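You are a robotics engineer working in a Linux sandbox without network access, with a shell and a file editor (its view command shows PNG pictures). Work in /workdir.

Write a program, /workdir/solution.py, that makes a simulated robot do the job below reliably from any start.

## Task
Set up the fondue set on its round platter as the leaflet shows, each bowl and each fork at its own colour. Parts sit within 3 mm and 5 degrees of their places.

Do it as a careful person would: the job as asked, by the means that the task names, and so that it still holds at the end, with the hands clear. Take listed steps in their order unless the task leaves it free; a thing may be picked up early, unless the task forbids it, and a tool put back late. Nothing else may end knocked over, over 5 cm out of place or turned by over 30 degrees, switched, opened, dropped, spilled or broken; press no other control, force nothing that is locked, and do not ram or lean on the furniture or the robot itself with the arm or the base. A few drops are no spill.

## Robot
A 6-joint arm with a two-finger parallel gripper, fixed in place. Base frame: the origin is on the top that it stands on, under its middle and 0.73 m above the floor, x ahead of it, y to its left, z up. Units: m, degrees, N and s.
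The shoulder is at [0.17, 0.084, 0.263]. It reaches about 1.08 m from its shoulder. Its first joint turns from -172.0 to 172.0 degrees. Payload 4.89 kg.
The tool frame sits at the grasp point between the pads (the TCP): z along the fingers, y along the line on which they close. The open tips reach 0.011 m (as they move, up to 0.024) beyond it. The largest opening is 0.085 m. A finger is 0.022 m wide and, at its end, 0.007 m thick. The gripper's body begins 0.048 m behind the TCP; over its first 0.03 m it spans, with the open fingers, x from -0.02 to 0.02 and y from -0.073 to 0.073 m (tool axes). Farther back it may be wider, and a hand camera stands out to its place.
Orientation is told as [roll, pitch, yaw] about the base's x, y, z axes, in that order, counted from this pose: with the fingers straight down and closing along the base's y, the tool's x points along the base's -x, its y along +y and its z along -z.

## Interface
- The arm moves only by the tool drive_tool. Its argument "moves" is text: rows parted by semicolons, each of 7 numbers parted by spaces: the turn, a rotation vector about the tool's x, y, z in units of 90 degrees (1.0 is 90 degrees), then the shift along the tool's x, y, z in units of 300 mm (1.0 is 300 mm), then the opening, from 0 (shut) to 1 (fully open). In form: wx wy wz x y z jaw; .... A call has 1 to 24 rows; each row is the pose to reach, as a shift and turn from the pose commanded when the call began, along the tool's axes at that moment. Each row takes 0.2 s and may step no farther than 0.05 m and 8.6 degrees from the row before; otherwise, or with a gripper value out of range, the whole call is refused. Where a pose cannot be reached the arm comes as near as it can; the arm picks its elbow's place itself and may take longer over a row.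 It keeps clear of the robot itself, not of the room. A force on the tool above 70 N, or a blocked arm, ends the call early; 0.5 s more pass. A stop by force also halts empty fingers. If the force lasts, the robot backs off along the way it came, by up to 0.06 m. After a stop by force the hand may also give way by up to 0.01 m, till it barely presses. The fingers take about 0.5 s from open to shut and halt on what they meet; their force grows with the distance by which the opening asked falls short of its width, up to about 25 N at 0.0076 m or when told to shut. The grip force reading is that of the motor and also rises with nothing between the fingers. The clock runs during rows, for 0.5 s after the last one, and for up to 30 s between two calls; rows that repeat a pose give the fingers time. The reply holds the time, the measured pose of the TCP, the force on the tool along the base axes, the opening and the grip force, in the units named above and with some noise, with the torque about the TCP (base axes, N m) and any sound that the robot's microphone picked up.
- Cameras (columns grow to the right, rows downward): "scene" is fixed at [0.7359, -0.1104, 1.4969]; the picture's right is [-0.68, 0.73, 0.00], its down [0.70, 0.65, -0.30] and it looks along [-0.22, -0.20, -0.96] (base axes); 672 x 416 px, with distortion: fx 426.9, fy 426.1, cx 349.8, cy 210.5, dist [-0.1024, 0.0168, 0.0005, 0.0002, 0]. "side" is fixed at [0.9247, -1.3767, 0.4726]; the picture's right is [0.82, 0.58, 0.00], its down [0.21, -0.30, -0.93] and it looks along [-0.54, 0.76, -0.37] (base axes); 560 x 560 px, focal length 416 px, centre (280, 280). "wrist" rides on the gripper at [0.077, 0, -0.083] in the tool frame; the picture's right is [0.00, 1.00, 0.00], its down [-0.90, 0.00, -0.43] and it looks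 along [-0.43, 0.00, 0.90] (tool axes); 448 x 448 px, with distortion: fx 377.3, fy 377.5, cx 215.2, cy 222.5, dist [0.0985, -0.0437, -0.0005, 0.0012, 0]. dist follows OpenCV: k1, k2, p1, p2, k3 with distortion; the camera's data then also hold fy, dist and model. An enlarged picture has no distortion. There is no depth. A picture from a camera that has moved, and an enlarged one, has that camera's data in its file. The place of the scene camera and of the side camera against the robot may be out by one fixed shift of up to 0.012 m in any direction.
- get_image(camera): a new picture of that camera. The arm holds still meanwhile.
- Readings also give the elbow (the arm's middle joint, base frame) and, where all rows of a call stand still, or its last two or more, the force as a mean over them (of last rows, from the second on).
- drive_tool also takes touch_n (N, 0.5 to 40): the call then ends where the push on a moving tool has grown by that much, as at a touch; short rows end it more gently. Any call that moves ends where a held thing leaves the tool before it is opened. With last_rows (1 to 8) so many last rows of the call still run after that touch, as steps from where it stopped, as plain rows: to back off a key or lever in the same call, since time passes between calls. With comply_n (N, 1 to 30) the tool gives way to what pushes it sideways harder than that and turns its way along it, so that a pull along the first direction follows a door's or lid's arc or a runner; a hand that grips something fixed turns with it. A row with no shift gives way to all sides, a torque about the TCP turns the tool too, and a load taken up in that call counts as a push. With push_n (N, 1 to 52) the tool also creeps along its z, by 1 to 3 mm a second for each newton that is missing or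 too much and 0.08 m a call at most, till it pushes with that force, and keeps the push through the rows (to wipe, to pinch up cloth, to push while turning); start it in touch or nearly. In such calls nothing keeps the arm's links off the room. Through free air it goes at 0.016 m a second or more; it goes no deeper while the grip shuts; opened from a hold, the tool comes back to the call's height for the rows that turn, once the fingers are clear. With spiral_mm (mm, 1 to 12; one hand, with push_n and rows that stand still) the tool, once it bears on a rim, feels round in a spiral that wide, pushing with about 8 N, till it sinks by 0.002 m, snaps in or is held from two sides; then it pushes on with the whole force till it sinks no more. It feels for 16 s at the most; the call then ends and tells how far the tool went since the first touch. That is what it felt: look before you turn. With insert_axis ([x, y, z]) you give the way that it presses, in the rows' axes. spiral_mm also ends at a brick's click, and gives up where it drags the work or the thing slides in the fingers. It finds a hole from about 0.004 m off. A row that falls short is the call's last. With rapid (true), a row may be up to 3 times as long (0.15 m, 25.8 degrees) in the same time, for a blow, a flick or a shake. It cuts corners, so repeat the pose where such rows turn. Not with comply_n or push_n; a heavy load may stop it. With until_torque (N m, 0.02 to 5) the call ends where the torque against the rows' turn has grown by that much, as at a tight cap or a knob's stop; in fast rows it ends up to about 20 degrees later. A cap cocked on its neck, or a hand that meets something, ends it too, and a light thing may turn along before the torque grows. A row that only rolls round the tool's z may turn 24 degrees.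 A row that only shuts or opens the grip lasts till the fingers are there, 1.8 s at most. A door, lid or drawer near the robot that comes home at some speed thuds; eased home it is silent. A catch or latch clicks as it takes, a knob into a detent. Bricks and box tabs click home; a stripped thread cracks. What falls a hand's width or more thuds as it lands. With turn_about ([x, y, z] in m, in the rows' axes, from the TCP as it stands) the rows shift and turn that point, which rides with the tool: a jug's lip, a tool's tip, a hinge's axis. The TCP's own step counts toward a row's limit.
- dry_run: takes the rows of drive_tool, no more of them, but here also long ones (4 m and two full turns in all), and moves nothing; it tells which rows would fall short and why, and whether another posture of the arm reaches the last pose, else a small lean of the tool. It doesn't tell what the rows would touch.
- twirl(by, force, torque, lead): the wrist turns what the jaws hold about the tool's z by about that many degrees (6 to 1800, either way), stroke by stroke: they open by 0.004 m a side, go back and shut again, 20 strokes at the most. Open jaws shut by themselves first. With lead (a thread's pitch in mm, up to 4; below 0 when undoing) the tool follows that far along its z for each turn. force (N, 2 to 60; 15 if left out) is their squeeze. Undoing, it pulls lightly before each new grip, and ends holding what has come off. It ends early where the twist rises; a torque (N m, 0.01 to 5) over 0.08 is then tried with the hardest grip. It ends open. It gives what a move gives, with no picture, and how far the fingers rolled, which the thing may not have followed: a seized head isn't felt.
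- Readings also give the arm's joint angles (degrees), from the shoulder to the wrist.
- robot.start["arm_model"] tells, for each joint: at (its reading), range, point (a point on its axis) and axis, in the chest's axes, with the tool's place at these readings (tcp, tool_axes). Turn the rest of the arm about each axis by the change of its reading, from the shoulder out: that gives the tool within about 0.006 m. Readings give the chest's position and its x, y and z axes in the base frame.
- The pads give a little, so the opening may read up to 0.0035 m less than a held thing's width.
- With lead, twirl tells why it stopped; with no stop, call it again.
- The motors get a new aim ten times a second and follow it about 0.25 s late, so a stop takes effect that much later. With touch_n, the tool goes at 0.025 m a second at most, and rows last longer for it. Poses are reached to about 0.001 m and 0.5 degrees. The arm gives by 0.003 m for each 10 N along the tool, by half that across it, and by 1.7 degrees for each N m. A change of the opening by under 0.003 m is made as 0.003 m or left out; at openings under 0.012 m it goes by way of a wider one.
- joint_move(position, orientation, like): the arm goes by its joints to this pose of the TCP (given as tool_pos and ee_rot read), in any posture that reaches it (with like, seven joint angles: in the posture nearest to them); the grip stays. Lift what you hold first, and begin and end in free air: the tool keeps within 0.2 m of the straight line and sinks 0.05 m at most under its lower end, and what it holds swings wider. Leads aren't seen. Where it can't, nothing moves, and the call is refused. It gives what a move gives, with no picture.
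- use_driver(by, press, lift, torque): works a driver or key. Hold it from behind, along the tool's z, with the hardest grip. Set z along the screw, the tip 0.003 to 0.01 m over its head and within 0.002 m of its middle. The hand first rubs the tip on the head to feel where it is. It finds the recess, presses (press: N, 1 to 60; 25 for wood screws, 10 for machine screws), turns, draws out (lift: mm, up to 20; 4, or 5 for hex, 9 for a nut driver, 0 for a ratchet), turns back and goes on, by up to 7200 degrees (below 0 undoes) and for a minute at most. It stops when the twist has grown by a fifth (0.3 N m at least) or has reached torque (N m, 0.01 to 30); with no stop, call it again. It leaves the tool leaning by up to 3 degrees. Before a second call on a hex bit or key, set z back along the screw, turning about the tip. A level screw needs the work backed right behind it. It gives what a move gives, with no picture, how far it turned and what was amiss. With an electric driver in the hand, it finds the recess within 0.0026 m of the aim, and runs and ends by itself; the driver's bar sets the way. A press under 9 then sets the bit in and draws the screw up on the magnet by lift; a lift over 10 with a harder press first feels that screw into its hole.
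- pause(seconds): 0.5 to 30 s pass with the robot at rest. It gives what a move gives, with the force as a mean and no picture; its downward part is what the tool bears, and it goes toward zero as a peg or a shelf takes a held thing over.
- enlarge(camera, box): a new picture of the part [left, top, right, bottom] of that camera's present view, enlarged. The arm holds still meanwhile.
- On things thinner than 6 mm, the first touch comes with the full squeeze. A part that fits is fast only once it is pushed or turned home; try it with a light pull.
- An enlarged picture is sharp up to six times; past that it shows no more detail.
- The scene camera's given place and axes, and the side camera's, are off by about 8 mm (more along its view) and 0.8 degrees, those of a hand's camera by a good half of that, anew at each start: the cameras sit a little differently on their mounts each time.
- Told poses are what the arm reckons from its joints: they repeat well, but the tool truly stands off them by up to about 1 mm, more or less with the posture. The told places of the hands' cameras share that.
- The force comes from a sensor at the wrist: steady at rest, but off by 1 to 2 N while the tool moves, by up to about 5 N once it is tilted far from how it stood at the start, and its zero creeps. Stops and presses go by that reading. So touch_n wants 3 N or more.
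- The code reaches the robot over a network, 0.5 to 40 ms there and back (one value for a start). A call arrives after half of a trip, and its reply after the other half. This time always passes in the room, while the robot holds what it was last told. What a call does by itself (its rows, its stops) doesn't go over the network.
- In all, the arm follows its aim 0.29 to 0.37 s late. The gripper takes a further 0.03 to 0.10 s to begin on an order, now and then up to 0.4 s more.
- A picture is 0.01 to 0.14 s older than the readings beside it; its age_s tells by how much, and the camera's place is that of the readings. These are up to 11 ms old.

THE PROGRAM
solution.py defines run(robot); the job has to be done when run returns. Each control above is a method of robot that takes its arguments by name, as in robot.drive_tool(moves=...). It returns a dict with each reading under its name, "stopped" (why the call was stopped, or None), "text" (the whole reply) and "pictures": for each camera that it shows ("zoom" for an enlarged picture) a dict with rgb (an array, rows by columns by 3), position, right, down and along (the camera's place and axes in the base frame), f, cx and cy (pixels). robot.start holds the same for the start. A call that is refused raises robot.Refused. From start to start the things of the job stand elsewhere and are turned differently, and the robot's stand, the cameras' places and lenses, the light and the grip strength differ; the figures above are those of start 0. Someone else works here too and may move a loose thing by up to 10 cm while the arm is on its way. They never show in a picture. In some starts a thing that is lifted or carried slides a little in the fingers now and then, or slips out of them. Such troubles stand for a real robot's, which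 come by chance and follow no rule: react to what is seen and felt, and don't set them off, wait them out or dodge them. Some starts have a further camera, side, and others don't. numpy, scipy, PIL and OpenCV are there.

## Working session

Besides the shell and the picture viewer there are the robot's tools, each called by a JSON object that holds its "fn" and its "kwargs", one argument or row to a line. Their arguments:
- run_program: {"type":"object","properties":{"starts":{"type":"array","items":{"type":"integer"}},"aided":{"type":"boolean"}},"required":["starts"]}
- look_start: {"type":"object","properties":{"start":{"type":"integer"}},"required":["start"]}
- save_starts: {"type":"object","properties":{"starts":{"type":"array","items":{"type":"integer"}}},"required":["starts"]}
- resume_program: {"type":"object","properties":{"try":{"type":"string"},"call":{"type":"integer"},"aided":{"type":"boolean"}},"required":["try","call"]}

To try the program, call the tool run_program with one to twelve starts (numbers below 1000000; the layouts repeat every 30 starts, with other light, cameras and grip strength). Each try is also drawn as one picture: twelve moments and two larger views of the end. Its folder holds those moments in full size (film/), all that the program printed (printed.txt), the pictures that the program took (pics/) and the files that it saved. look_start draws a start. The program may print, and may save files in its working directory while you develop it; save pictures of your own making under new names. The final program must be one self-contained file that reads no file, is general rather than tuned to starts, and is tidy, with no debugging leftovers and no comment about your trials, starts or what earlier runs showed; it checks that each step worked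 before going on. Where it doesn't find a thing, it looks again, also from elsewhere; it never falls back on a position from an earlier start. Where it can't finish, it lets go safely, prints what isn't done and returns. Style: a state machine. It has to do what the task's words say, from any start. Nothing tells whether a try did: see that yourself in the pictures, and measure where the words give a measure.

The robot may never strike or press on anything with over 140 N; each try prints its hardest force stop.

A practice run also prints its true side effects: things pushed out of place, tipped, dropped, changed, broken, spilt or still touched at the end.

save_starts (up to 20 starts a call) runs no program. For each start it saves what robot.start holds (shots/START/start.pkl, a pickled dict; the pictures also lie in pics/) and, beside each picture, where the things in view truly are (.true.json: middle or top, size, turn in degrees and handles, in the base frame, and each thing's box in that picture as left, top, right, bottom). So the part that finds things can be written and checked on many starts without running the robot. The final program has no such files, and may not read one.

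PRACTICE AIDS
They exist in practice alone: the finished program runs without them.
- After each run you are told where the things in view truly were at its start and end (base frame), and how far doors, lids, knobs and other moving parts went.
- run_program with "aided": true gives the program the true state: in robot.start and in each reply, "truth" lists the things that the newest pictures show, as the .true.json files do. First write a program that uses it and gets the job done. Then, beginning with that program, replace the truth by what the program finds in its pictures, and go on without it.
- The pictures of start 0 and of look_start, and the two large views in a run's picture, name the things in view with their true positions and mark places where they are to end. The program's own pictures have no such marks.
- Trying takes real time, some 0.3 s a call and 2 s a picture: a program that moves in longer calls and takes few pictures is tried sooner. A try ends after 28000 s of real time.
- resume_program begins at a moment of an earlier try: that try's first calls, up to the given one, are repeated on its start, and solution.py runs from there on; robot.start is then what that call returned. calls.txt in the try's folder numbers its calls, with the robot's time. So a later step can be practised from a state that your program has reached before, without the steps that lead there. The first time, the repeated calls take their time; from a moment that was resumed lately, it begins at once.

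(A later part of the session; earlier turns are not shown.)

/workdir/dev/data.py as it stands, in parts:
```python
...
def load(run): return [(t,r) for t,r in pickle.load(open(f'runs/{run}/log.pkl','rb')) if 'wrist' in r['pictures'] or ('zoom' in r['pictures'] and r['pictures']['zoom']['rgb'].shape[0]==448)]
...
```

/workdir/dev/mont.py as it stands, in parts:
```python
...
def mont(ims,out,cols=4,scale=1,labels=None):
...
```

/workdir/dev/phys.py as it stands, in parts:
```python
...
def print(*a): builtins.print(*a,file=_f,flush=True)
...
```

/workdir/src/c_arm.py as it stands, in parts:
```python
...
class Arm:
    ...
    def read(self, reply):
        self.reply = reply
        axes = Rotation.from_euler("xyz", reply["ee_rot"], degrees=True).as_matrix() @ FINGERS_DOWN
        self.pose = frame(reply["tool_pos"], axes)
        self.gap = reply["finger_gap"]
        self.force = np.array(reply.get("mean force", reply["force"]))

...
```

```bash
cd /workdir; cat src/d_grasp.py src/e_shapes.py src/f_vision.py
```

```text
# ------------------------------------------------------------------ choosing how to hold a part

# Width between the pads, opening on the way in, and the lowest level the finger tips may reach.
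GRIPS = dict(burner=(0.058, 0.070, 0.011), top=(0.031, 0.046, 0.0115), bowl=(0.058, 0.070, 0.013),
             stand=(0.014, 0.034, 0.070), pot=(0.003, 0.026, 0.060), ring=(0.055, 0.072, 0.0165),
             fork=(0.012, 0.030, 0.198))
APPROACH = 0.06


def grips_for(kind):
    """Tool poses in the part's frame that hold it, with a cost for the less steady ones."""
    width, _, floor = GRIPS[kind]
    for pitch in (0, 15, -15, 25, -25, 35, -35, 45, -45):
        lean = np.radians(pitch)
        height = floor + finger_reach(width) * np.cos(lean) + 0.011 * abs(np.sin(lean))
        cost = abs(pitch) / 45 + 0.1 * (pitch < 0)
        for yaw in range(0, 360, 15):
            if kind not in ("stand", "pot"):
                yield hand_pose(height * UP, yaw, pitch), cost
            elif kind == "stand" or abs(wrap(yaw)) > 40:
                for side in (90, -90):
                    rim = LEG_CIRCLE if kind == "stand" else 0.057
                    yield hand_pose(polar(rim, yaw, height), yaw + side, pitch), cost


def backed_off(pose, distance):
    return shifted(pose, -distance * pose[:3, 2])


def goals_for(kind, goal):
    """The poses that look the same as the goal."""
    return [goal @ spun(yaw) for yaw in range(0, 360, SYMMETRY[kind] or 15)]


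def room_to_work(space, pose, opening, rise):
    """Room for going in to the pose, opening or shutting there, and lifting."""
    poses = [pose, backed_off(pose, 0.02), backed_off(pose, APPROACH), shifted(pose, rise / 2 * UP),
             shifted(pose, rise * UP)]
    return space.room(poses, opening, give_up=0.0)


def choose_release(space, kind, in_hand, goal, present):
    """The tool pose that sets the held part on its goal with good room and little turning."""
    best = (-np.inf, -1.0, None)
    present_yaw = lean_and_yaw(present)[1]
    for target in goals_for(kind, goal):
        pose = target @ inverse(in_hand)
        room = room_to_work(space, pose, GRIPS[kind][1], 0.07)
        score = min(room, 0.012) / 0.003 - abs(lean_and_yaw(pose)[1] - present_yaw) / 240
        if room > 0 and score > best[0]:
            best = (score, room, pose)
    return best


def choose_grip(space, thing, goal, present):
    """The grip that leaves the most room both where the part is and where it is to go."""
    present_yaw = lean_and_yaw(present)[1]
    ranked = []
    for grip, cost in grips_for(thing.kind):
        pose = thing.pose @ grip
        room = room_to_work(space, pose, GRIPS[thing.kind][1], 0.07)
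        if room > 0:
            ranked.append((min(room, 0.012) / 0.003 - cost - abs(lean_and_yaw(pose)[1] - present_yaw) / 480, grip))
    best, best_score = None, -np.inf
    for score, grip in sorted(ranked, key=lambda entry: -entry[0])[:80]:
        if score + 4 <= best_score + 0.15:
            break
        score += choose_release(space, thing.kind, inverse(grip), goal, thing.pose @ grip)[0]
        if score > best_score:
            best, best_score = grip, score
    return best


# ------------------------------------------------------------------ what the parts look like

ALL, NEAR, FAR = 0, 1, -1


class Shape:
    """The edges of a part, in its own frame.

    rims:    (radius, height, half that shows, middle) of level circles
    bodies:  (frame, profile of (radius, height)) of turned bodies, which give outlines
    lines:   (start, end) of straight edges
    covers:  (height, inner radius, outer radius) of discs that hide what lies behind them
    patches: points that show the part's colour
    """

    def __init__(self, rims=(), bodies=(), lines=(), covers=(), patches=()):
        self.covers, self.patches = covers, np.reshape(patches, (-1, 3))
        rows = []
        for radius, height, half, *middle in rims:
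            out = circle(1.0, int(np.clip(radius / 0.0007, 14, 72)), start=0.1)
            points = radius * out + height * UP + (middle[0] if middle else 0)
            rows.append(np.c_[points, np.cross(UP, out), half * out])
        for start, end in lines:
            points = np.linspace(start, end, int(norm(np.subtract(end, start)) / 0.006) + 4)[1:-1]
            rows.append(np.c_[points, np.tile(unit(np.subtract(end, start)), (len(points), 1)), 0 * points])
        self.creases = np.vstack(rows)
        self.bodies = []
        for place, profile in bodies:
            steps = []
            for low, high in zip(np.array(profile), np.array(profile[1:])):
                count, slope = int(norm(high - low) / 0.005) + 1, unit(high - low)
                steps += [[*(low + (high - low) * (k + 0.5) / count), slope[1], -slope[0]] for k in range(count)]
            self.bodies.append((place, np.array(steps)))

    def edges(self, eye):
        """Points on the edges, their directions, and which of them show from the eye."""
        points, directions = [self.creases[:, :3]], [self.creases[:, 3:6]]
        shown = [((eye - points[0]) * self.creases[:, 6:]).sum(1) >= 0]
        for place, steps in self.bodies:
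            seen_from = apply(inverse(place), eye)
            radius, height, outward, upward = steps.T
            cosine = (radius * outward + (height - seen_from[2]) * upward) / (norm(seen_from[:2]) * outward + 1e-9)
            for sign in (1, -1):
                a = np.arctan2(seen_from[1], seen_from[0]) + sign * np.arccos(np.clip(cosine, -1, 1))
                point = np.c_[radius * np.cos(a), radius * np.sin(a), height]
                normal = np.c_[outward * np.cos(a), outward * np.sin(a), upward]
                points.append(apply(place, point))
                directions.append(np.cross(normal, point - seen_from) @ place[:3, :3].T)
                shown.append(abs(cosine) < 0.9)
        points, directions, shown = np.vstack(points), np.vstack(directions), np.concatenate(shown)
        for height, inner, outer in self.covers:
            share = (height - points[:, 2]) / (eye[2] - points[:, 2] + 1e-9)
            passing = norm(points[:, :2] + share[:, None] * (eye[:2] - points[:, :2]), axis=1)
            shown &= ~((share > 1e-3) & (share < 1) & (passing > inner) & (passing < outer))
        return points, directions, shown


def platter_shape(free_seats, free_middle):
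    rims = [(0.145, 0.0200, FAR)]
    for angle in TUBE_ANGLE.values():
        middle = polar(TUBE_CIRCLE, angle)
        rims += [(0.0074, TUBE_TOP, ALL, middle), (0.0040, 0.0800, FAR, middle), (0.0057, TUBE_TOP, NEAR, middle)]
    for colour in free_seats:
        middle = polar(SEAT_CIRCLE, SEAT_ANGLE[colour])
        rims += [(0.0268, 0.0280, ALL, middle), (0.0246, 0.0280, NEAR, middle), (0.0236, PLATTER_TOP, FAR, middle)]
    for angle in (0, 120, 240) if free_middle else ():
        rims += [(0.0082, 0.0340, ALL, polar(LEG_CIRCLE, angle)), (0.0057, 0.0340, ALL, polar(LEG_CIRCLE, angle))]
    bodies = [(frame(polar(TUBE_CIRCLE, a)), [(0.0074, 0.035), (0.0074, 0.08)]) for a in TUBE_ANGLE.values()]
    return Shape(rims, bodies)


POT_HANDLE = frame([0.066, 0, 0.058], rotation([0, 80, 0]))
SHAPES = dict(
    burner=Shape(
        rims=[(0.0290, 0.030, ALL), (0.0270, 0.030, ALL), (0.0270, 0.0230, FAR), (0.0290, 0.0, ALL)],
        bodies=[(frame(), [(0.029, 0.002), (0.029, 0.028)])],
        covers=[(0.030, 0.027, 0.029), (0.0228, 0, 0.029), (0.012, 0, 0.0288), (0.002, 0, 0.0288)],
        patches=circle(0.014, 8, 0.025 * UP)),
    top=Shape(
        rims=[(0.0300, 0.0090, ALL), (0.0150, 0.023, ALL), (0.0130, 0.023, ALL), (0.0155, 0.0090, NEAR)]
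        + [(0.0025, 0.0092, ALL, polar(0.0225, a)) for a in range(0, 360, 45)],
        covers=[(0.023, 0, 0.0152), (0.016, 0, 0.015)],
        patches=circle(0.022, 8, 0.009 * UP, np.pi / 8)),
    bowl=Shape(
        rims=[(0.0283, 0.036, ALL), (0.0256, 0.036, ALL), (0.0220, 0.0, ALL)],
        bodies=[(frame(), [(0.023, 0.006), (0.0275, 0.012), (0.029, 0.020), (0.029, 0.034)])],
        covers=[(0.034, 0, 0.0288), (0.020, 0, 0.0288), (0.012, 0, 0.0273)],
        patches=circle(0.017, 8, 0.026 * UP)),
    stand=Shape(
        rims=[(0.0660, 0.088, ALL), (0.0535, 0.088, NEAR), (0.0660, 0.0780, NEAR), (0.0520, 0.0780, FAR)],
        bodies=[(frame(polar(LEG_CIRCLE, a)), [(0.0037, 0.004), (0.0037, 0.078)]) for a in (0, 120, 240)],
        covers=[(0.0879, 0.0535, 0.066), (0.0781, 0.0522, 0.0658)],
        patches=circle(0.060, 12, 0.088 * UP)),
    pot=Shape(
        rims=[(0.0590, 0.085, ALL), (0.0565, 0.085, ALL)],
        bodies=[(frame(), [(0.058, 0.008), (0.067, 0.020), (0.070, 0.038), (0.067, 0.060), (0.060, 0.078)]),
                (POT_HANDLE, [(0.0065, 0.002), (0.0065, 0.018)]),
                (POT_HANDLE, [(0.009, 0.020), (0.0115, 0.055), (0.0115, 0.095)])],
        covers=[(0.0849, 0, 0.0585), (0.060, 0, 0.066), (0.038, 0, 0.069)],
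        patches=circle(0.030, 8, 0.080 * UP)),
    ring=Shape(
        rims=[(0.0640, 0.0080, ALL), (0.0280, 0.028, ALL), (0.0263, 0.028, ALL), (0.0280, 0.0170, NEAR)]
        + [(0.0035, 0.0130, ALL, polar(0.045, a)) for a in range(0, 360, 60)],
        covers=[(0.028, 0, 0.028), (0.020, 0, 0.0278)],
        patches=circle(0.052, 12, 0.011 * UP, np.pi / 12)),
    fork=Shape(
        rims=[(0.0046, FORK_LENGTH, ALL), (0.0060, 0.2285, FAR), (0.0060, 0.2050, NEAR), (0.0044, 0.1450, NEAR)],
        bodies=[(frame(), [(0.0017, 0.034), (0.0017, 0.135)]),
                (frame(), [(0.0044, 0.145), (0.0060, 0.180), (0.0060, 0.228)])],
        covers=[(0.2284, 0, 0.0058), (0.18, 0, 0.0058), (0.146, 0, 0.0042)],
        patches=[z * UP for z in (0.213, 0.218, 0.223, 0.227)]),
    rack=Shape(
        lines=[([x, -0.125, RACK_TOP], [x, 0.125, RACK_TOP]) for x in (-0.018, 0.018)]
        + [([-0.018, y, RACK_TOP], [0.018, y, RACK_TOP]) for y in (-0.125, 0.125)]),
)


# ------------------------------------------------------------------ pictures and fitting shapes to them

# Hue range in degrees, saturation range, and greatest brightness.
COLOURS = dict(red=(-22, 11, 0.5, 1, 1), yellow=(39, 68, 0.5, 1, 1), green=(80, 170, 0.28, 1, 1),
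               blue=(195, 245, 0.33, 1, 1), purple=(252, 320, 0.28, 1, 1), white=(0, 360, 0, 0.26, 1),
               brass=(30, 62, 0.3, 1, 1), iron=(0, 360, 0, 0.4, 0.5))
EDGE_CONTRAST = 5.0


class View:
    """One undistorted picture of the wrist camera, with the fingers masked out."""

    def __init__(self, picture, tool, gap, camera):
        self.tool, self.camera = tool, camera
        u, _, v = np.linalg.svd(np.array([picture["right"], picture["down"], picture["along"]]).T)
        self.told = frame(picture["position"], u @ v)
        f, cx, cy = picture["f"], picture["cx"] - 0.5, picture["cy"] - 0.5
        self.matrix = np.array([[f, 0, cx], [0, picture.get("fy", f), cy], [0, 0, 1]])
        self.rgb = np.ascontiguousarray(picture["rgb"])
        self.free = np.full(self.rgb.shape[:2], 255, np.uint8)
        if "dist" in picture:
            maps = cv2.initUndistortRectifyMap(self.matrix, np.array(picture["dist"], float), None, self.matrix,
                                               self.rgb.shape[1::-1], cv2.CV_32FC1)
            self.rgb = cv2.remap(self.rgb, *maps, cv2.INTER_CUBIC, borderMode=cv2.BORDER_REPLICATE)
            self.free = cv2.remap(self.free, *maps, cv2.INTER_NEAREST)
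        for low, high in zip(*(corners[:3] for corners in hand_boxes(gap))):
            for side in (1, -1):
                corners = np.array(list(itertools.product(*zip(low, high)))) * [1, side, 1]
                corners[:, 1] = side * np.maximum(side * corners[:, 1], gap / 2)
                pixels = self.project(apply(tool, corners))
                cv2.fillConvexPoly(self.free, cv2.convexHull(pixels.clip(-9000, 9000).astype(np.int32)), 0)
        self.free = cv2.erode(self.free, np.ones((5, 5), np.uint8), borderValue=0)
        tones = cv2.GaussianBlur(16 * np.sqrt(self.rgb.astype(np.float32) + 4), (0, 0), 0.7)
        gx, gy = (cv2.Scharr(tones, -1, *order) / 32 for order in ((1, 0), (0, 1)))
        self.tensor = np.dstack([(gx * gx).sum(2), (gx * gy).sum(2), (gy * gy).sum(2)])
        self.maps = {}

    @property
    def pose(self):
        return self.told @ self.camera.correction

    def project(self, points):
        rays = apply(inverse(self.pose), points) @ self.matrix.T
        return rays[..., :2] / np.maximum(rays[..., 2:], 1e-3)

    def on_level(self, pixels, height):
        """Where the rays through the pixels meet a level plane."""
        rays = np.c_[pixels, np.ones(len(pixels))] @ np.linalg.inv(self.matrix).T @ self.pose[:3, :3].T
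        return self.pose[:3, 3] + rays * ((height - self.pose[2, 3]) / np.minimum(rays[:, 2:], -1e-3))

    def scale(self, point):
        """Pixels to the metre at a point."""
        return self.matrix[0, 0] / norm(point - self.pose[:3, 3])

    @staticmethod
    def sample(image, pixels):
        flat = np.ascontiguousarray(pixels.reshape(len(pixels), -1, 2), np.float32)
        return cv2.remap(image, flat, None, cv2.INTER_LINEAR).reshape(pixels.shape[:-1] + image.shape[2:])

    def edges(self, shape, pose, others=()):
        """The shape's edge points that are in sight, with their pixels and normals, and their share."""
        eye = self.pose[:3, 3]
        points, directions, shown = shape.edges(apply(inverse(pose), eye))
        points, directions = apply(pose, points[shown]), directions[shown] @ pose[:3, :3].T
        pixels = self.project(points)
        run = self.project(points + 1e-4 * directions / norm(directions, axis=1)[:, None]) - pixels
        normals = run[:, ::-1] * [1, -1] / (norm(run, axis=1)[:, None] + 1e-12)
        seen = self.sample(self.free, pixels) == 255
        for kind, place in others:
            seen &= ~hidden(SOLIDS[kind], apply(inverse(place), eye), apply(inverse(place), points))
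        return points[seen], pixels[seen], normals[seen], seen.mean()

    def across(self, pixels, normals, offsets):
        """Steepness across each edge at the offsets, and how clearly an edge runs that way there."""
        xx, xy, yy = np.moveaxis(self.sample(self.tensor, pixels[:, None] + offsets[:, None] * normals[:, None]), 2, 0)
        nx, ny = normals[:, :1], normals[:, 1:]
        power, total = np.maximum(xx * nx * nx + 2 * xy * nx * ny + yy * ny * ny, 0), xx + yy + 1e-6
        return np.sqrt(power), (power / total) ** 6 * total / (total + EDGE_CONTRAST ** 2)

    def colour(self, name):
        if name not in self.maps:
            hsv = cv2.cvtColor(cv2.blur(self.rgb, (3, 3)).astype(np.float32) / 255, cv2.COLOR_RGB2HSV)
            start, end, least, most, brightest = COLOURS[name]
            inside = ((hsv[..., 0] - start) % 360 <= end - start) & (hsv[..., 1] >= least) & (hsv[..., 1] <= most)
            inside &= (hsv[..., 2] <= brightest) & (hsv[..., 2] > (0.2 if name == "white" else 0.04) * (name != "iron"))
            self.maps[name] = np.where(self.free, 255 * inside, 90).astype(np.uint8)
        return self.maps[name]

    def edge_map(self, sector, slack):
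        """How clearly an edge faces one of twelve ways, within so many pixels of each pixel."""
        if (sector, slack) not in self.maps:
            xx, xy, yy = np.moveaxis(self.tensor, 2, 0)
            nx, ny, _ = polar(1, 15 * sector)
            total = xx + yy + 1e-6
            clear = ((xx * nx * nx + 2 * xy * nx * ny + yy * ny * ny) / total) ** 8 * total / (total + 2 * EDGE_CONTRAST ** 2)
            near = cv2.dilate(clear.astype(np.float32), np.ones((2 * slack + 1,) * 2))
            near = 0.7 * cv2.blur(near, (2 * slack + 1,) * 2) + 0.3 * near
            self.maps[sector, slack] = np.where(self.free, 255 * near, 80).astype(np.uint8)
        return self.maps[sector, slack]


def hidden(solids, eye, points):
    """Which points one of the cylinders hides from the eye."""
    blocked = np.zeros(len(points), bool)
    for start, end, radius in solids:
        length, axis = norm(end - start), unit(end - start)
        rays, offset = points - eye, eye - start
        rise = rays @ axis + 1e-12
        ends = np.sort([-(offset @ axis) / rise, (length - offset @ axis) / rise], 0).clip(0, 0.99)
        flat, base = rays - np.outer(rise, axis), offset - (offset @ axis) * axis
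        share = np.clip(-(flat @ base) / ((flat * flat).sum(1) + 1e-12), *ends)
        blocked |= (ends[1] > ends[0]) & (norm(base + share[:, None] * flat, axis=1) < radius + 0.001)
    return blocked


def match(shape, pose, views, others=()):
    """How well the edges in sight are borne out (0 to 1), and how much of the shape is in sight."""
    clear, share = [np.zeros(0)], 0.0
    for view in views:
        _, pixels, normals, seen = view.edges(shape, pose, others)
        share = max(share, seen)
        if len(pixels):
            slack = max(0.6, 0.0004 * view.scale(pose[:3, 3]))
            clear.append(view.across(pixels, normals, np.array([-slack, 0, slack]))[1].max(1))
    clear = np.concatenate(clear)
    return clear.sum() / (len(clear) + 3), share


def edge_gaps(view, shape, pose, reach, others):
    """Edge points, how far the picture's edges lie from them, their weights and their sensitivity."""
    points, pixels, normals, _ = view.edges(shape, pose, others)
    if not len(points):
        return np.zeros((0, 3)), np.zeros(0), np.zeros(0), np.zeros((0, 3))
    scale = view.scale(points.mean(0))
    width = max(reach * scale, 0.9)
    step = max(0.5, width / 6)
    offsets = step * np.arange(-np.ceil(2.2 * width / step), np.ceil(2.2 * width / step) + 1)
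    steep, clear = view.across(pixels, normals, offsets)
    window = np.exp(-0.5 * (offsets / width) ** 2)
    if reach > 0.001:
        pull = clear ** 2 * window
        gaps, weights = pull @ offsets / (pull.sum(1) + 1e-6), pull.max(1)
    else:
        peaks = (steep[:, 1:-1] >= steep[:, :-2]) & (steep[:, 1:-1] > steep[:, 2:])
        merit = peaks * (clear * np.sqrt(steep) * window)[:, 1:-1]
        row, best = np.arange(len(points)), merit.argmax(1) + 1
        before, at, after = steep[row, best - 1], steep[row, best], steep[row, best + 1]
        gaps = offsets[best] + step * np.clip(0.5 * (before - after) / np.minimum(before - 2 * at + after, -1e-6), -1, 1)
        weights = (merit.max(1) > 0) * clear[row, best] / (1 + (gaps / width) ** 2) ** 2
    local = apply(inverse(view.pose), points)
    slope = np.c_[normals, -(normals * local[:, :2]).sum(1) / local[:, 2]] * (view.matrix[0, 0] / local[:, 2:])
    return points, gaps, weights / (0.5 + 0.0008 * scale) ** 2, slope @ view.pose[:3, :3].T


def nudged(pose, change):
    return frame(pose[:3, 3] + change[:3], rotation(np.degrees(change[3:])) @ pose[:3, :3])


def fit(shape, pose, views, spread, reach=0.004, others=(), axes=np.eye(3), camera=None):
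    """Moves the shape onto the pictures' edges.

    spread tells how far it may be off: three shifts and three turns, along the given axes.
    With a camera, the camera's place on its mount is fitted too.
    """
    basis = np.kron(np.eye(2), axes) * np.r_[spread[:3], np.radians(spread[3:])]
    mount = np.r_[[0.006] * 3, np.radians([0.6] * 3)] * (camera is not None)
    start, amount = pose, np.zeros(12)
    if camera:
        amount[6:] = camera.error / mount
    stages = [r for r in (0.012, 0.008, 0.005, 0.0035, 0.0025, 0.0017, 0.0012) if r <= reach]
    for stage in sorted(stages * 2, reverse=True) + [0.001, 0.0007, 0.0005, 0.0005]:
        normal, side = np.eye(12), -amount
        for view in views:
            points, gaps, weights, slope = edge_gaps(view, shape, pose, stage, others)
            eye = view.pose
            rows = np.c_[np.c_[slope, np.cross(points - pose[:3, 3], slope)] @ basis,
                         -np.c_[slope @ eye[:3, :3], np.cross(points - eye[:3, 3], slope) @ eye[:3, :3]] * mount]
            normal += rows.T @ (rows * weights[:, None])
            side = side + rows.T @ (gaps * weights) * (1.6 if stage > 0.001 else 1.0)
        amount += np.linalg.solve(normal, side)
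        pose = nudged(start, basis @ amount[:6])
        if camera:
            camera.error = mount * amount[6:]
    return pose


def colour_share(shape, colour, pose, views):
    shares = []
    for view in views:
        pixels = view.project(apply(pose, shape.patches))
        seen = view.sample(view.free, pixels) == 255
        shares += list(view.sample(view.colour(colour), pixels)[seen] / 255)
    return np.mean(shares) if shares else 0.5


def sweep(shape, colour, guesses, views, span, step):
    """Slides each guessed pose over a square of the table; returns the best places with their scores."""
    count = 2 * int(span / step) + 1
    grid = np.array([[step, 0, -step * (count // 2)], [0, step, -step * (count // 2)], [0, 0, 0]])
    found = []
    for guess in guesses:
        totals, numbers = np.zeros((2, count, count), np.float32), [0, 0]
        for view in views:
            eye = view.pose
            points, directions, shown = shape.edges(apply(inverse(guess), eye[:3, 3]))
            chosen = np.flatnonzero(shown)[::int(shown.sum() / 70) + 1]
            points, directions = apply(guess, points[chosen]), directions[chosen] @ guess[:3, :3].T
            run = view.project(points + 1e-4 * directions) - view.project(points)
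            sectors = np.round(np.degrees(np.arctan2(-run[:, 0], run[:, 1])) / 15).astype(int) % 12
            slack = int(np.clip(0.8 * step * view.scale(guess[:3, 3]), 1, 6))
            layers = [(0, view.edge_map(sector, slack), point) for sector, point in zip(sectors, points)]
            if colour:
                layers += [(1, view.colour(colour), point) for point in apply(guess, shape.patches)]
            lens = view.matrix @ eye[:3, :3].T
            for which, image, point in layers:
                mapping = lens @ (grid + np.outer(point - eye[:3, 3], UP))
                totals[which] += cv2.warpPerspective(image, mapping, (count, count), borderValue=70,
                                                     flags=cv2.INTER_NEAREST | cv2.WARP_INVERSE_MAP)
                numbers[which] += 255
        score = totals[0] / max(numbers[0], 1) * (0.4 + 0.6 * totals[1] / numbers[1] if colour else 1)
        for _ in range(3):
            row, column = np.unravel_index(score.argmax(), score.shape)
            found.append((score[row, column], shifted(guess, grid @ [column, row, 1])))
            cv2.circle(score, (int(column), int(row)), int(0.02 / step), 0, -1)
    return sorted(found, key=lambda entry: -entry[0])


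class Camera:
    """The wrist camera and the error of its place on the mount."""

    def __init__(self):
        self.error = np.zeros(6)

    @property
    def correction(self):
        return nudged(np.eye(4), self.error)
```

```bash
cd /workdir; cat dev/phys.py dev/spy.py dev/data.py dev/mont.py dev/build.py; cat tmp/c1.py
```

```text
import pickle,time,builtins
_f=open('trace.txt','w')
def print(*a): builtins.print(*a,file=_f,flush=True)
np.set_printoptions(suppress=True)
NAMES={'burner':'spirit burner','top':'burner top','stand':'iron pot stand','pot':'fondue pot','ring':'splash ring','platter':'fondue platter'}
HEIGHT=dict(burner=.03,top=.023,bowl=.036,stand=.088,pot=.085,ring=.028,fork=.23,platter=.082)
def tname(t): return NAMES.get(t.kind) or (f'{t.colour} sauce bowl' if t.kind=='bowl' else f'{t.colour} fondue fork')
class Spy:
    def __init__(s,r): s.r=r; s.start=r.start; s.log=[]; s.truth={}; s.tag=''; s.n=0; s.note(r.start); s.arm=None; s.keys=set(r.start)|{'mean force'}
    def note(s,rep):
        for t in rep.get('truth',[]): s.truth[t['name']]=t
    def __getattr__(s,n):
        def f(**k):
            rep=getattr(s.r,n)(**k); s.note(rep); s.n+=1
            if rep.get('pictures'): s.log.append((f'{s.n}_{s.tag}',dict(rep,tool=s.arm.pose,gap=s.arm.gap)))
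            if rep['stopped'] and 'as much as was asked' not in rep['stopped']: print('   STOP',s.n,s.tag,rep['stopped'][:200],rep.get('force'),rep.get('tool_pos'),rep.get('finger_gap'))
            for k in rep:
                if k not in s.keys: s.keys.add(k); print('   KEY',s.n,k,str(rep[k])[:80])
                elif 'sound' in k or 'heard' in k: print('   SOUND',s.n,rep[k])
            return rep
        return f
def run(robot):
    r=Spy(robot)
    try: phys(r)
    finally: pickle.dump(r.log,open('log.pkl','wb'))
def phys(r):
    arm=Arm(r); r.arm=arm
    things=[Thing(k) for k in('platter','burner','top')]+[Thing('bowl',c) for c in SEAT_ANGLE]+[Thing(k) for k in('stand','pot','ring')]+[Thing('fork',c) for c in ('green','purple','red','white','blue','yellow')]
    N={t.name:t for t in things}; rack=Thing('rack'); platter=N['platter']
    def sync():
        for t in things:
            q=r.truth.get(tname(t))
            if q: t.pose=spun(q['yaw'],q['centre'])@frame([-.05*(t.kind=='pot'),0,-HEIGHT[t.kind]/2])
        N['purple fork'].pose=frame((N['green fork'].position+N['red fork'].position)/2) if not N['green fork'].placed else N['purple fork'].pose
    def purple():
        c=r.log[-1][1]['pictures']['wrist']; h=cv2.cvtColor(c['rgb'],cv2.COLOR_RGB2HSV)
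        m=((h[...,0]>125)&(h[...,0]<160)&(h[...,1]>80)&(h[...,2]>25)).astype(np.uint8); m=cv2.morphologyEx(m,cv2.MORPH_CLOSE,np.ones((5,5)))
        n,l,st,ce=cv2.connectedComponentsWithStats(m); X=[]
        for k in np.argsort(-st[1:,4])[:3]+1:
            d=c['along']+(ce[k,0]-c['cx'])/c['f']*c['right']+(ce[k,1]-c['cy'])/c['f']*c['down']; x=c['position']+d*(.03-c['position'][2])/d[2]
            if x[1]>-.31: N['purple bowl'].pose=frame([*x[:2],.008]); print('purple',x); break
    def setrack():
        a,b=N['green fork'].position,N['yellow fork'].position
        rack.pose=spun(azimuth(b-a)-90,(a+b)/2*[1,1,0])
    def space(*skip):
        p=platter.position
        leaf=np.array([[p[0]-.185-.68*z,p[1]+y,z,.005] for z in np.arange(0,.27,.03) for y in np.arange(-.24,.25,.03)])
        return Space(np.vstack([t.balls() for t in things+[rack] if t.pose is not None and t not in skip]+[leaf]))
    def travel(pose,skip=(),load=None):
        way=find_way(space(*skip),arm.aim,pose,arm.gap,load)
        if way is None: raise RuntimeError('no way')
        return arm.move(*way)
    def pic(tag,cam='wrist'): r.tag=tag; r.get_image(camera=cam); sync()
    def show(t,tag):
        q=r.truth[tname(t)]; rel=inverse(arm.pose)@t.pose
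        print(f"  {tag} t={arm.reply['time_s']} gap {arm.gap} F {arm.force} T {arm.reply['torque']} c {q['centre']} yaw {q['yaw']} tilt {q['tilt']} inhand {(apply(inverse(arm.pose),q['centre'])*1000).round(1)}")
    def view(target,dist,yaw,pitch=25.5):
        T=hand_pose([0,0,0],yaw,pitch); R=T[:3,:3]
        return shifted(T,np.array(target)-dist*R@[-.431,0,.9024]-R@[.077,0,-.083])
    def drag(to):
        setrack(); m=rack.position.copy(); arm.set_opening(.052)
        H=lambda dx,z:hand_pose([m[0]+dx,m[1],z],0,65)
        travel(H(.08,.13)); pic('rack'); arm.move(H(.06,.094)); pic('rack'); arm.move(H(-.014,.094),step=.02)
        arm.feel(H(-.014,.07),3); arm.move(shifted(arm.aim,[to-m[0]+.008,0,0]),step=.004)
        arm.move(shifted(arm.aim,[0,0,.012]),step=.01); arm.move(shifted(arm.aim,[.08,0,.01]),step=.02); arm.move(shifted(arm.aim,[0.02,0,.08]))
        pic('dragged'); setrack(); N['purple bowl'].pose=shifted(N['purple bowl'].pose,rack.position-m); print('rack',m,rack.position,yaw_of(rack.pose))
    def carry(t,goal):
        t0=time.process_time()
        g=choose_grip(space(t),t,goal,arm.aim)
        if g is None: print('NO GRIP',t.name); return
        P=t.pose@g; print(t.name,'lean,yaw',[np.round(v) for v in lean_and_yaw(P)],'cpu',round(time.process_time()-t0,1))
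        arm.set_opening(GRIPS[t.kind][1])
        travel(backed_off(P,APPROACH)); pic(t.name+'_hover')
        P2=t.pose@g
        if SYMMETRY[t.kind]==0: P2=frame(P[:3,3]*0+P2[:3,3],P[:3,:3])
        if norm(P2[:3,3]-P[:3,3])>.004: print('  MOVED',(P2[:3,3]-P[:3,3]).round(3)); travel(backed_off(P2,APPROACH))
        arm.move(backed_off(P2,.035),rest=0); arm.feel(P2,5); pic(t.name+'_at'); show(t,'before')
        arm.set_opening(0); sync(); show(t,'shut')
        rise=.075 if t.kind=='fork' else .05
        arm.move(shifted(arm.aim,rise*UP),step=.015,rest=3); pic(t.name+'_lifted'); show(t,'lifted')
        if arm.gap<.002: raise RuntimeError('lost')
        if t.kind in('pot','ring','top') and 'side' in r.start['pictures']:
            c=r.start['pictures']['side']; v=np.array([c['right'],c['down'],c['along']])@(t.position+.04*UP-c['position']); u=c['f']*v[:2]/v[2]+280; h=c['f']*.12/v[2]
            r.tag=t.name+'_side'; r.enlarge(camera='side',box=[int(b) for b in np.clip([u[0]-h,u[1]-h,u[0]+h,u[1]+h],0,560)])
        ih=inverse(arm.aim)@t.pose
        _,room,Q=choose_release(space(t),t.kind,ih,goal,arm.aim)
        print('  release',[np.round(v) for v in lean_and_yaw(Q)],round(room,3))
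        up=.08 if t.kind=='fork' else .07 if t.kind!='stand' else .075
        travel(shifted(Q,up*UP),[t],(t.kind,ih)); pic(t.name+'_over'); show(t,'over')
        if arm.gap<.002 or norm((inverse(arm.aim)@t.pose-ih)[:3,3])>.03: raise RuntimeError('lost')
        d=(goal[:3,3]-t.position)*[1,1,0]; Q=shifted(Q,d)
        arm.move(shifted(Q,(.068 if t.kind=='fork' else .016)*UP),step=.02); pic(t.name+'_low')
        hit=arm.feel(shifted(Q,-.02*UP),3,.003); sync(); show(t,'down'); print('  height off',round((arm.pose[2,3]-Q[2,3])*1000,1),hit)
        arm.set_opening(GRIPS[t.kind][1]); arm.move(backed_off(arm.aim,APPROACH),step=.02); pic(t.name+'_done')
        L=inverse(platter.pose)@t.pose; print('  in platter r,a,z',round(np.hypot(*L[:2,3])*1000,1),round(azimuth(L[:3,3]),1),round(L[2,3]*1000,1),'yaw',round(yaw_of(L)),'tilt',r.truth[tname(t)]['tilt'])
    sync(); setrack()
    travel(view([.36,-.15,0],.62,0,25.5)); pic('overview')
    travel(view([.33,-.46,0],.62,-70,5)); pic('overview')
    travel(view(rack.position+[.10,0,0],.5,-45)); pic('tray')
    travel(view(rack.position+[.15,0,0],.45,0)); pic('tray'); purple()
    for yaw,pitch,d in [(-90,0,.45),(-150,-10,.35),(-30,25,.33),(10,45,.3),(-180,-5,.5)]:
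        try: travel(view(platter.position+.05*UP,d,yaw,pitch)); arm.move(rest=1); pic('calib')
        except RuntimeError: print('no calib view',yaw)
    strays=[t for t in things if t.kind in('burner','top','bowl') and t.position[0]>rack.position[0]+.225]
    for k,t in enumerate(strays): carry(t,frame([platter.position[0]+.195,platter.position[1]+.11-.085*k,0]))
    drag(.295)
    for k,(yaw,pitch,d) in enumerate([(0,25.5,.42),(-90,25.5,.3),(-150,10,.35),(45,5,.3),(-45,40,.3)]):
        for off in ([0,0,0],)[:k<3]:
            try: travel(view(platter.position+off+.05*UP,d,yaw,pitch)); pic('platter')
            except RuntimeError: print('no view',k)
    seq=things[1:]
    seq[2:8]=sorted(seq[2:8],key=lambda t:-t.position[0])
    for t in seq:
        if t.kind=='stand':
            drag(.38)
            travel(view([.35,-.78,.05],.55,-70,10)); pic('mat')
        if t.kind in('stand','pot','ring'):
            for yaw,pitch in[(-70,10),(-130,5)]:
                try: travel(view(t.position+.05*UP,.33,yaw,pitch)); pic(t.name+'_view')
                except RuntimeError: print('no view',t.name,yaw)
        if t.colour!='purple': 
            t.placed=True
            try: carry(t,platter.pose@t.place_on_platter())
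            except Exception as e: print('FAILED',t.name,repr(e)); arm.set_opening(.07); arm.move(shifted(arm.aim,.08*UP))

import pickle,time,builtins
_f=open('trace.txt','w')
def print(*a): builtins.print(*a,file=_f,flush=True)
np.set_printoptions(suppress=True)
NAMES={'burner':'spirit burner','top':'burner top','stand':'iron pot stand','pot':'fondue pot','ring':'splash ring','platter':'fondue platter'}
HEIGHT=dict(burner=.03,top=.023,bowl=.036,stand=.088,pot=.085,ring=.028,fork=.23,platter=.082)
def tname(t): return NAMES.get(t.kind) or (f'{t.colour} sauce bowl' if t.kind=='bowl' else f'{t.colour} fondue fork')
class Spy:
    def __init__(s,r): s.r=r; s.start=r.start; s.log=[]; s.truth={}; s.tag=''; s.n=0; s.note(r.start); s.arm=None; s.keys=set(r.start)|{'mean force'}
    def note(s,rep):
        for t in rep.get('truth',[]): s.truth[t['name']]=t
    def __getattr__(s,n):
        def f(**k):
            rep=getattr(s.r,n)(**k); s.note(rep); s.n+=1
            if rep.get('pictures'): s.log.append((f'{s.n}_{s.tag}',dict(rep,tool=s.arm.pose,gap=s.arm.gap)))
            if rep['stopped'] and 'as much as was asked' not in rep['stopped']: print('   STOP',s.n,s.tag,rep['stopped'][:200],rep.get('force'),rep.get('tool_pos'),rep.get('finger_gap'))
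            for k in rep:
                if k not in s.keys: s.keys.add(k); print('   KEY',s.n,k,str(rep[k])[:80])
                elif 'sound' in k or 'heard' in k: print('   SOUND',s.n,rep[k])
            return rep
        return f
def run(robot):
    r=Spy(robot)
    try: phys(r)
    finally: pickle.dump(r.log,open('log.pkl','wb'))
import pickle,glob,sys,time
sys.path.insert(0,'dev')
for f in sorted(glob.glob('src/[a-f]_*.py')): exec(compile(open(f).read(),f,'exec'))
from mont import mont
np.set_printoptions(suppress=True,precision=2,linewidth=160)
NAMES={'burner':'spirit burner','top':'burner top','stand':'iron pot stand','pot':'fondue pot','ring':'splash ring','platter':'fondue platter'}
HEIGHT=dict(burner=.03,top=.023,bowl=.036,stand=.088,pot=.085,ring=.028,fork=.23,platter=.082)
RUNS=['014_start16']+[f'016_start{s}' for s in (31,32,35,38,39,44)]
def load(run): return [(t,r) for t,r in pickle.load(open(f'runs/{run}/log.pkl','rb')) if 'wrist' in r['pictures'] or ('zoom' in r['pictures'] and r['pictures']['zoom']['rgb'].shape[0]==448)]
def mkview(r,cam): return View(list(r['pictures'].values())[0],r['tool'],r['gap'],cam)
def truth(r,name):
    kind=name.split()[-1]; n=NAMES.get(kind) or name.replace(' bowl',' sauce bowl').replace(' fork',' fondue fork')
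    for q in r['truth']:
        if q['name']==n: return spun(q['yaw'],q['centre'])@frame([-.05*(kind=='pot'),0,-HEIGHT[kind]/2]),q['tilt']
    return None,None
def draw(v,items,k=2,box=None):
    im=cv2.resize(v.rgb,None,fx=k,fy=k,interpolation=cv2.INTER_CUBIC)
    for shape,pose,*o in items:
        for u in (v.edges(shape,pose,*o)[1]+.5)*k-.5: cv2.circle(im,tuple(int(round(a*16)) for a in u),16,(0,255,255),-1,cv2.LINE_AA,4)
    return im
def loadcam(run):
    c=Camera(); c.error=pickle.load(open('tmp/cams.pkl','rb'))[run]; return c
import cv2,numpy as np,pickle,sys
def mont(ims,out,cols=4,scale=1,labels=None):
    h=max(i.shape[0] for i in ims); w=max(i.shape[1] for i in ims)
    rows=-(-len(ims)//cols); M=np.zeros((rows*h,cols*w,3),np.uint8)
    for k,i in enumerate(ims):
        i=np.ascontiguousarray(i).copy()
        if i.ndim==2: i=np.dstack([i]*3)
        if labels: cv2.putText(i,str(labels[k]),(4,16),0,.55,(0,255,255),1,cv2.LINE_AA)
        M[k//cols*h:k//cols*h+i.shape[0],k%cols*w:k%cols*w+i.shape[1]]=i
    if scale!=1: M=cv2.resize(M,None,fx=scale,fy=scale,interpolation=cv2.INTER_AREA if scale<1 else cv2.INTER_CUBIC)
    cv2.imwrite(out,M[...,::-1])
def pics(run):
    L=pickle.load(open(f'runs/{run}/log.pkl','rb'))
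    return {t:list(r['pictures'].values())[0] for t,r in L if r.get('pictures') and t!='start'}
if __name__=='__main__':
    P=pics(sys.argv[1]); tags=sys.argv[4:] or list(P)
    mont([P[t]['rgb'] for t in tags],sys.argv[2],int(sys.argv[3]),labels=tags)
import sys,glob
"""build.py [extra files...] : concatenates src/*.py (+ extra) into solution.py"""
args=sys.argv[1:]
src=sorted(glob.glob('src/*.py'))
if args and args[0].startswith('-'):
    src=[s for s in src if s[4] in args[0][1:]]; args=args[1:]
open('solution.py','w').write(''.join(open(f).read() for f in src+args))
exec(open('dev/data.py').read())
sh=platter_shape(SEAT_ANGLE,True); cams={}
for run in RUNS:
    L=load(run); cam=Camera()
    R=[r for t,r in L if t.endswith(('calib','platter'))]
    T=truth(R[0],'platter')[0]; R=[r for r in R if norm(truth(r,'platter')[0]-T)<.002]
    V=[mkview(r,cam) for r in R]; t=time.time()
    P=fit(sh,T,V,[.003,.003,1e-5,1e-3,1e-3,1],.008,camera=cam)
    print(run,len(V),'err',cam.error[:3]*1000,np.degrees(cam.error[3:]),'d',(P-T)[:2,3]*1000,round(yaw_of(P)-yaw_of(T),2),np.array([match(sh,P,[v])[0] for v in V]),round(time.time()-t,1))
    cams[run]=cam.error
pickle.dump(cams,open('tmp/cams.pkl','wb'))
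mont([draw(v,[(sh,P)]) for v in (V[1],V[6])],'tmp/a.png',2)
```

View /workdir/tmp/a.png

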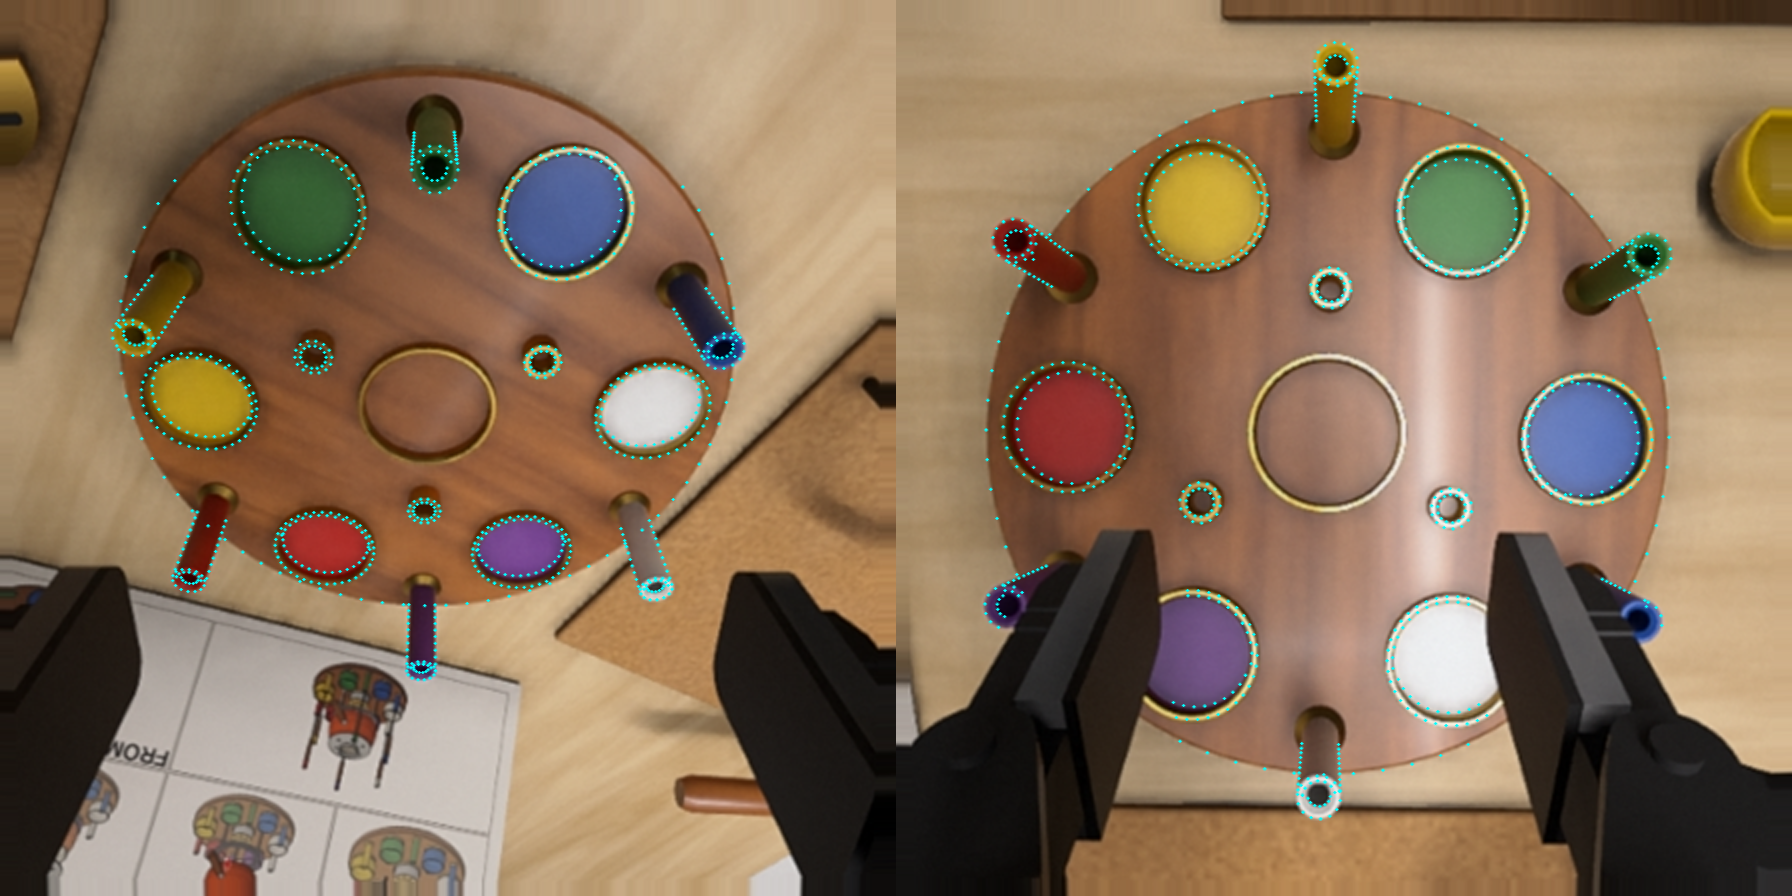

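View /workdir/start0/pics/000_scene.png

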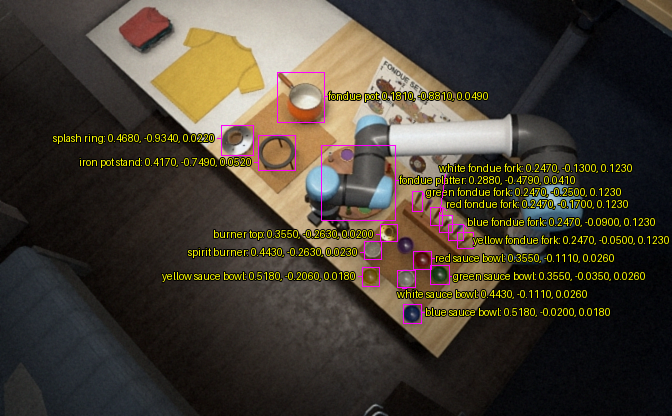

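```bash
cd /workdir; cat > tmp/l.py <<'E'
exec(open('dev/data.py').read())
L=load('016_start44'); print([t for t,r in L]); print(L[0][1]['truth'][0]); print({k:(v if k!='rgb' else v.shape) for k,v in L[0][1]['pictures']['wrist'].items()})
mont([r['pictures']['wrist']['rgb'] for t,r in L[:12]],'tmp/b.png',4,labels=[t for t,r in L[:12]])
E
python3 tmp/l.py
```

```text
['2_overview', '4_overview', '6_tray', '8_tray', '11_calib', '14_calib', '17_calib', '20_calib', '24_calib', '27_yellow bowl_hover', '30_yellow bowl_at', '33_yellow bowl_lifted', '35_yellow bowl_over', '37_yellow bowl_low', '41_yellow bowl_done', '45_rack', '47_rack', '54_dragged', '56_platter', '58_platter', '60_platter', '63_burner_hover', '66_burner_at', '69_burner_lifted', '71_burner_over', '73_burner_low', '77_burner_done', '80_top_hover', '83_top_at', '86_top_lifted', '89_top_over', '91_top_low', '95_top_done', '98_yellow bowl_hover', '101_yellow bowl_at', '104_yellow bowl_lifted', '106_yellow bowl_over', '108_yellow bowl_low', '112_yellow bowl_done', '115_white bowl_hover', '118_white bowl_at', '121_white bowl_lifted', '123_white bowl_over', '125_white bowl_low', '129_white bowl_done', '132_blue bowl_hover', '135_blue bowl_at', '138_blue bowl_lifted', '140_blue bowl_over', '142_blue bowl_low', '146_blue bowl_done', '149_red bowl_hover', '152_red bowl_at', '155_red bowl_lifted', '157_red bowl_over', '159_red bowl_low', '163_red bowl_done', '166_green bowl_hover', '169_green bowl_at', '172_green bowl_lifted', '174_green bowl_over', '176_green bowl_low', '180_green bowl_done', '183_rack', '185_rack', '193_dragged', '195_mat', '197_stand_view', '199_stand_view', '202_stand_hover', '205_stand_at', '208_stand_lifted', '210_stand_over', '212_stand_low', '216_stand_done', '218_pot_view', '220_pot_view', '223_pot_hover',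 '226_pot_at', '229_pot_lifted', '232_pot_over', '234_pot_low', '238_pot_done', '240_ring_view', '242_ring_view', '245_ring_hover', '248_ring_at', '251_ring_lifted', '254_ring_over', '256_ring_low', '260_ring_done', '263_green fork_hover', '266_green fork_at', '269_green fork_lifted', '274_red fork_hover', '277_red fork_at', '280_red fork_lifted', '282_red fork_over', '284_red fork_low', '288_red fork_done', '291_white fork_hover', '294_white fork_at', '297_white fork_lifted', '299_white fork_over', '301_white fork_low', '305_white fork_done', '308_blue fork_hover', '311_blue fork_at', '314_blue fork_lifted', '316_blue fork_over', '318_blue fork_low', '322_blue fork_done', '325_yellow fork_hover', '328_yellow fork_at', '331_yellow fork_lifted', '333_yellow fork_over', '335_yellow fork_low', '339_yellow fork_done']
{'name': 'fondue platter', 'centre': [0.31, -0.49, 0.041], 'size': [0.29, 0.29, 0.082], 'yaw': 89.0, 'tilt': 0, 'foot_top_z': [0.0, 0.082]}
{'position': array([ 0.36, -0.15,  0.62]), 'right': array([ 0.,  1., -0.]), 'down': array([ 1., -0.,  0.]), 'along': array([ 0., -0., -1.]), 'f': 377.3, 'cx': 215.2, 'cy': 222.5, 'fy': 377.5, 'dist': array([ 0.1 , -0.04, -0.  ,  0.  ,  0.  ]), 'model': 'radial', 'age_s': 0.085, 'rgb': (448, 448, 3)}
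```

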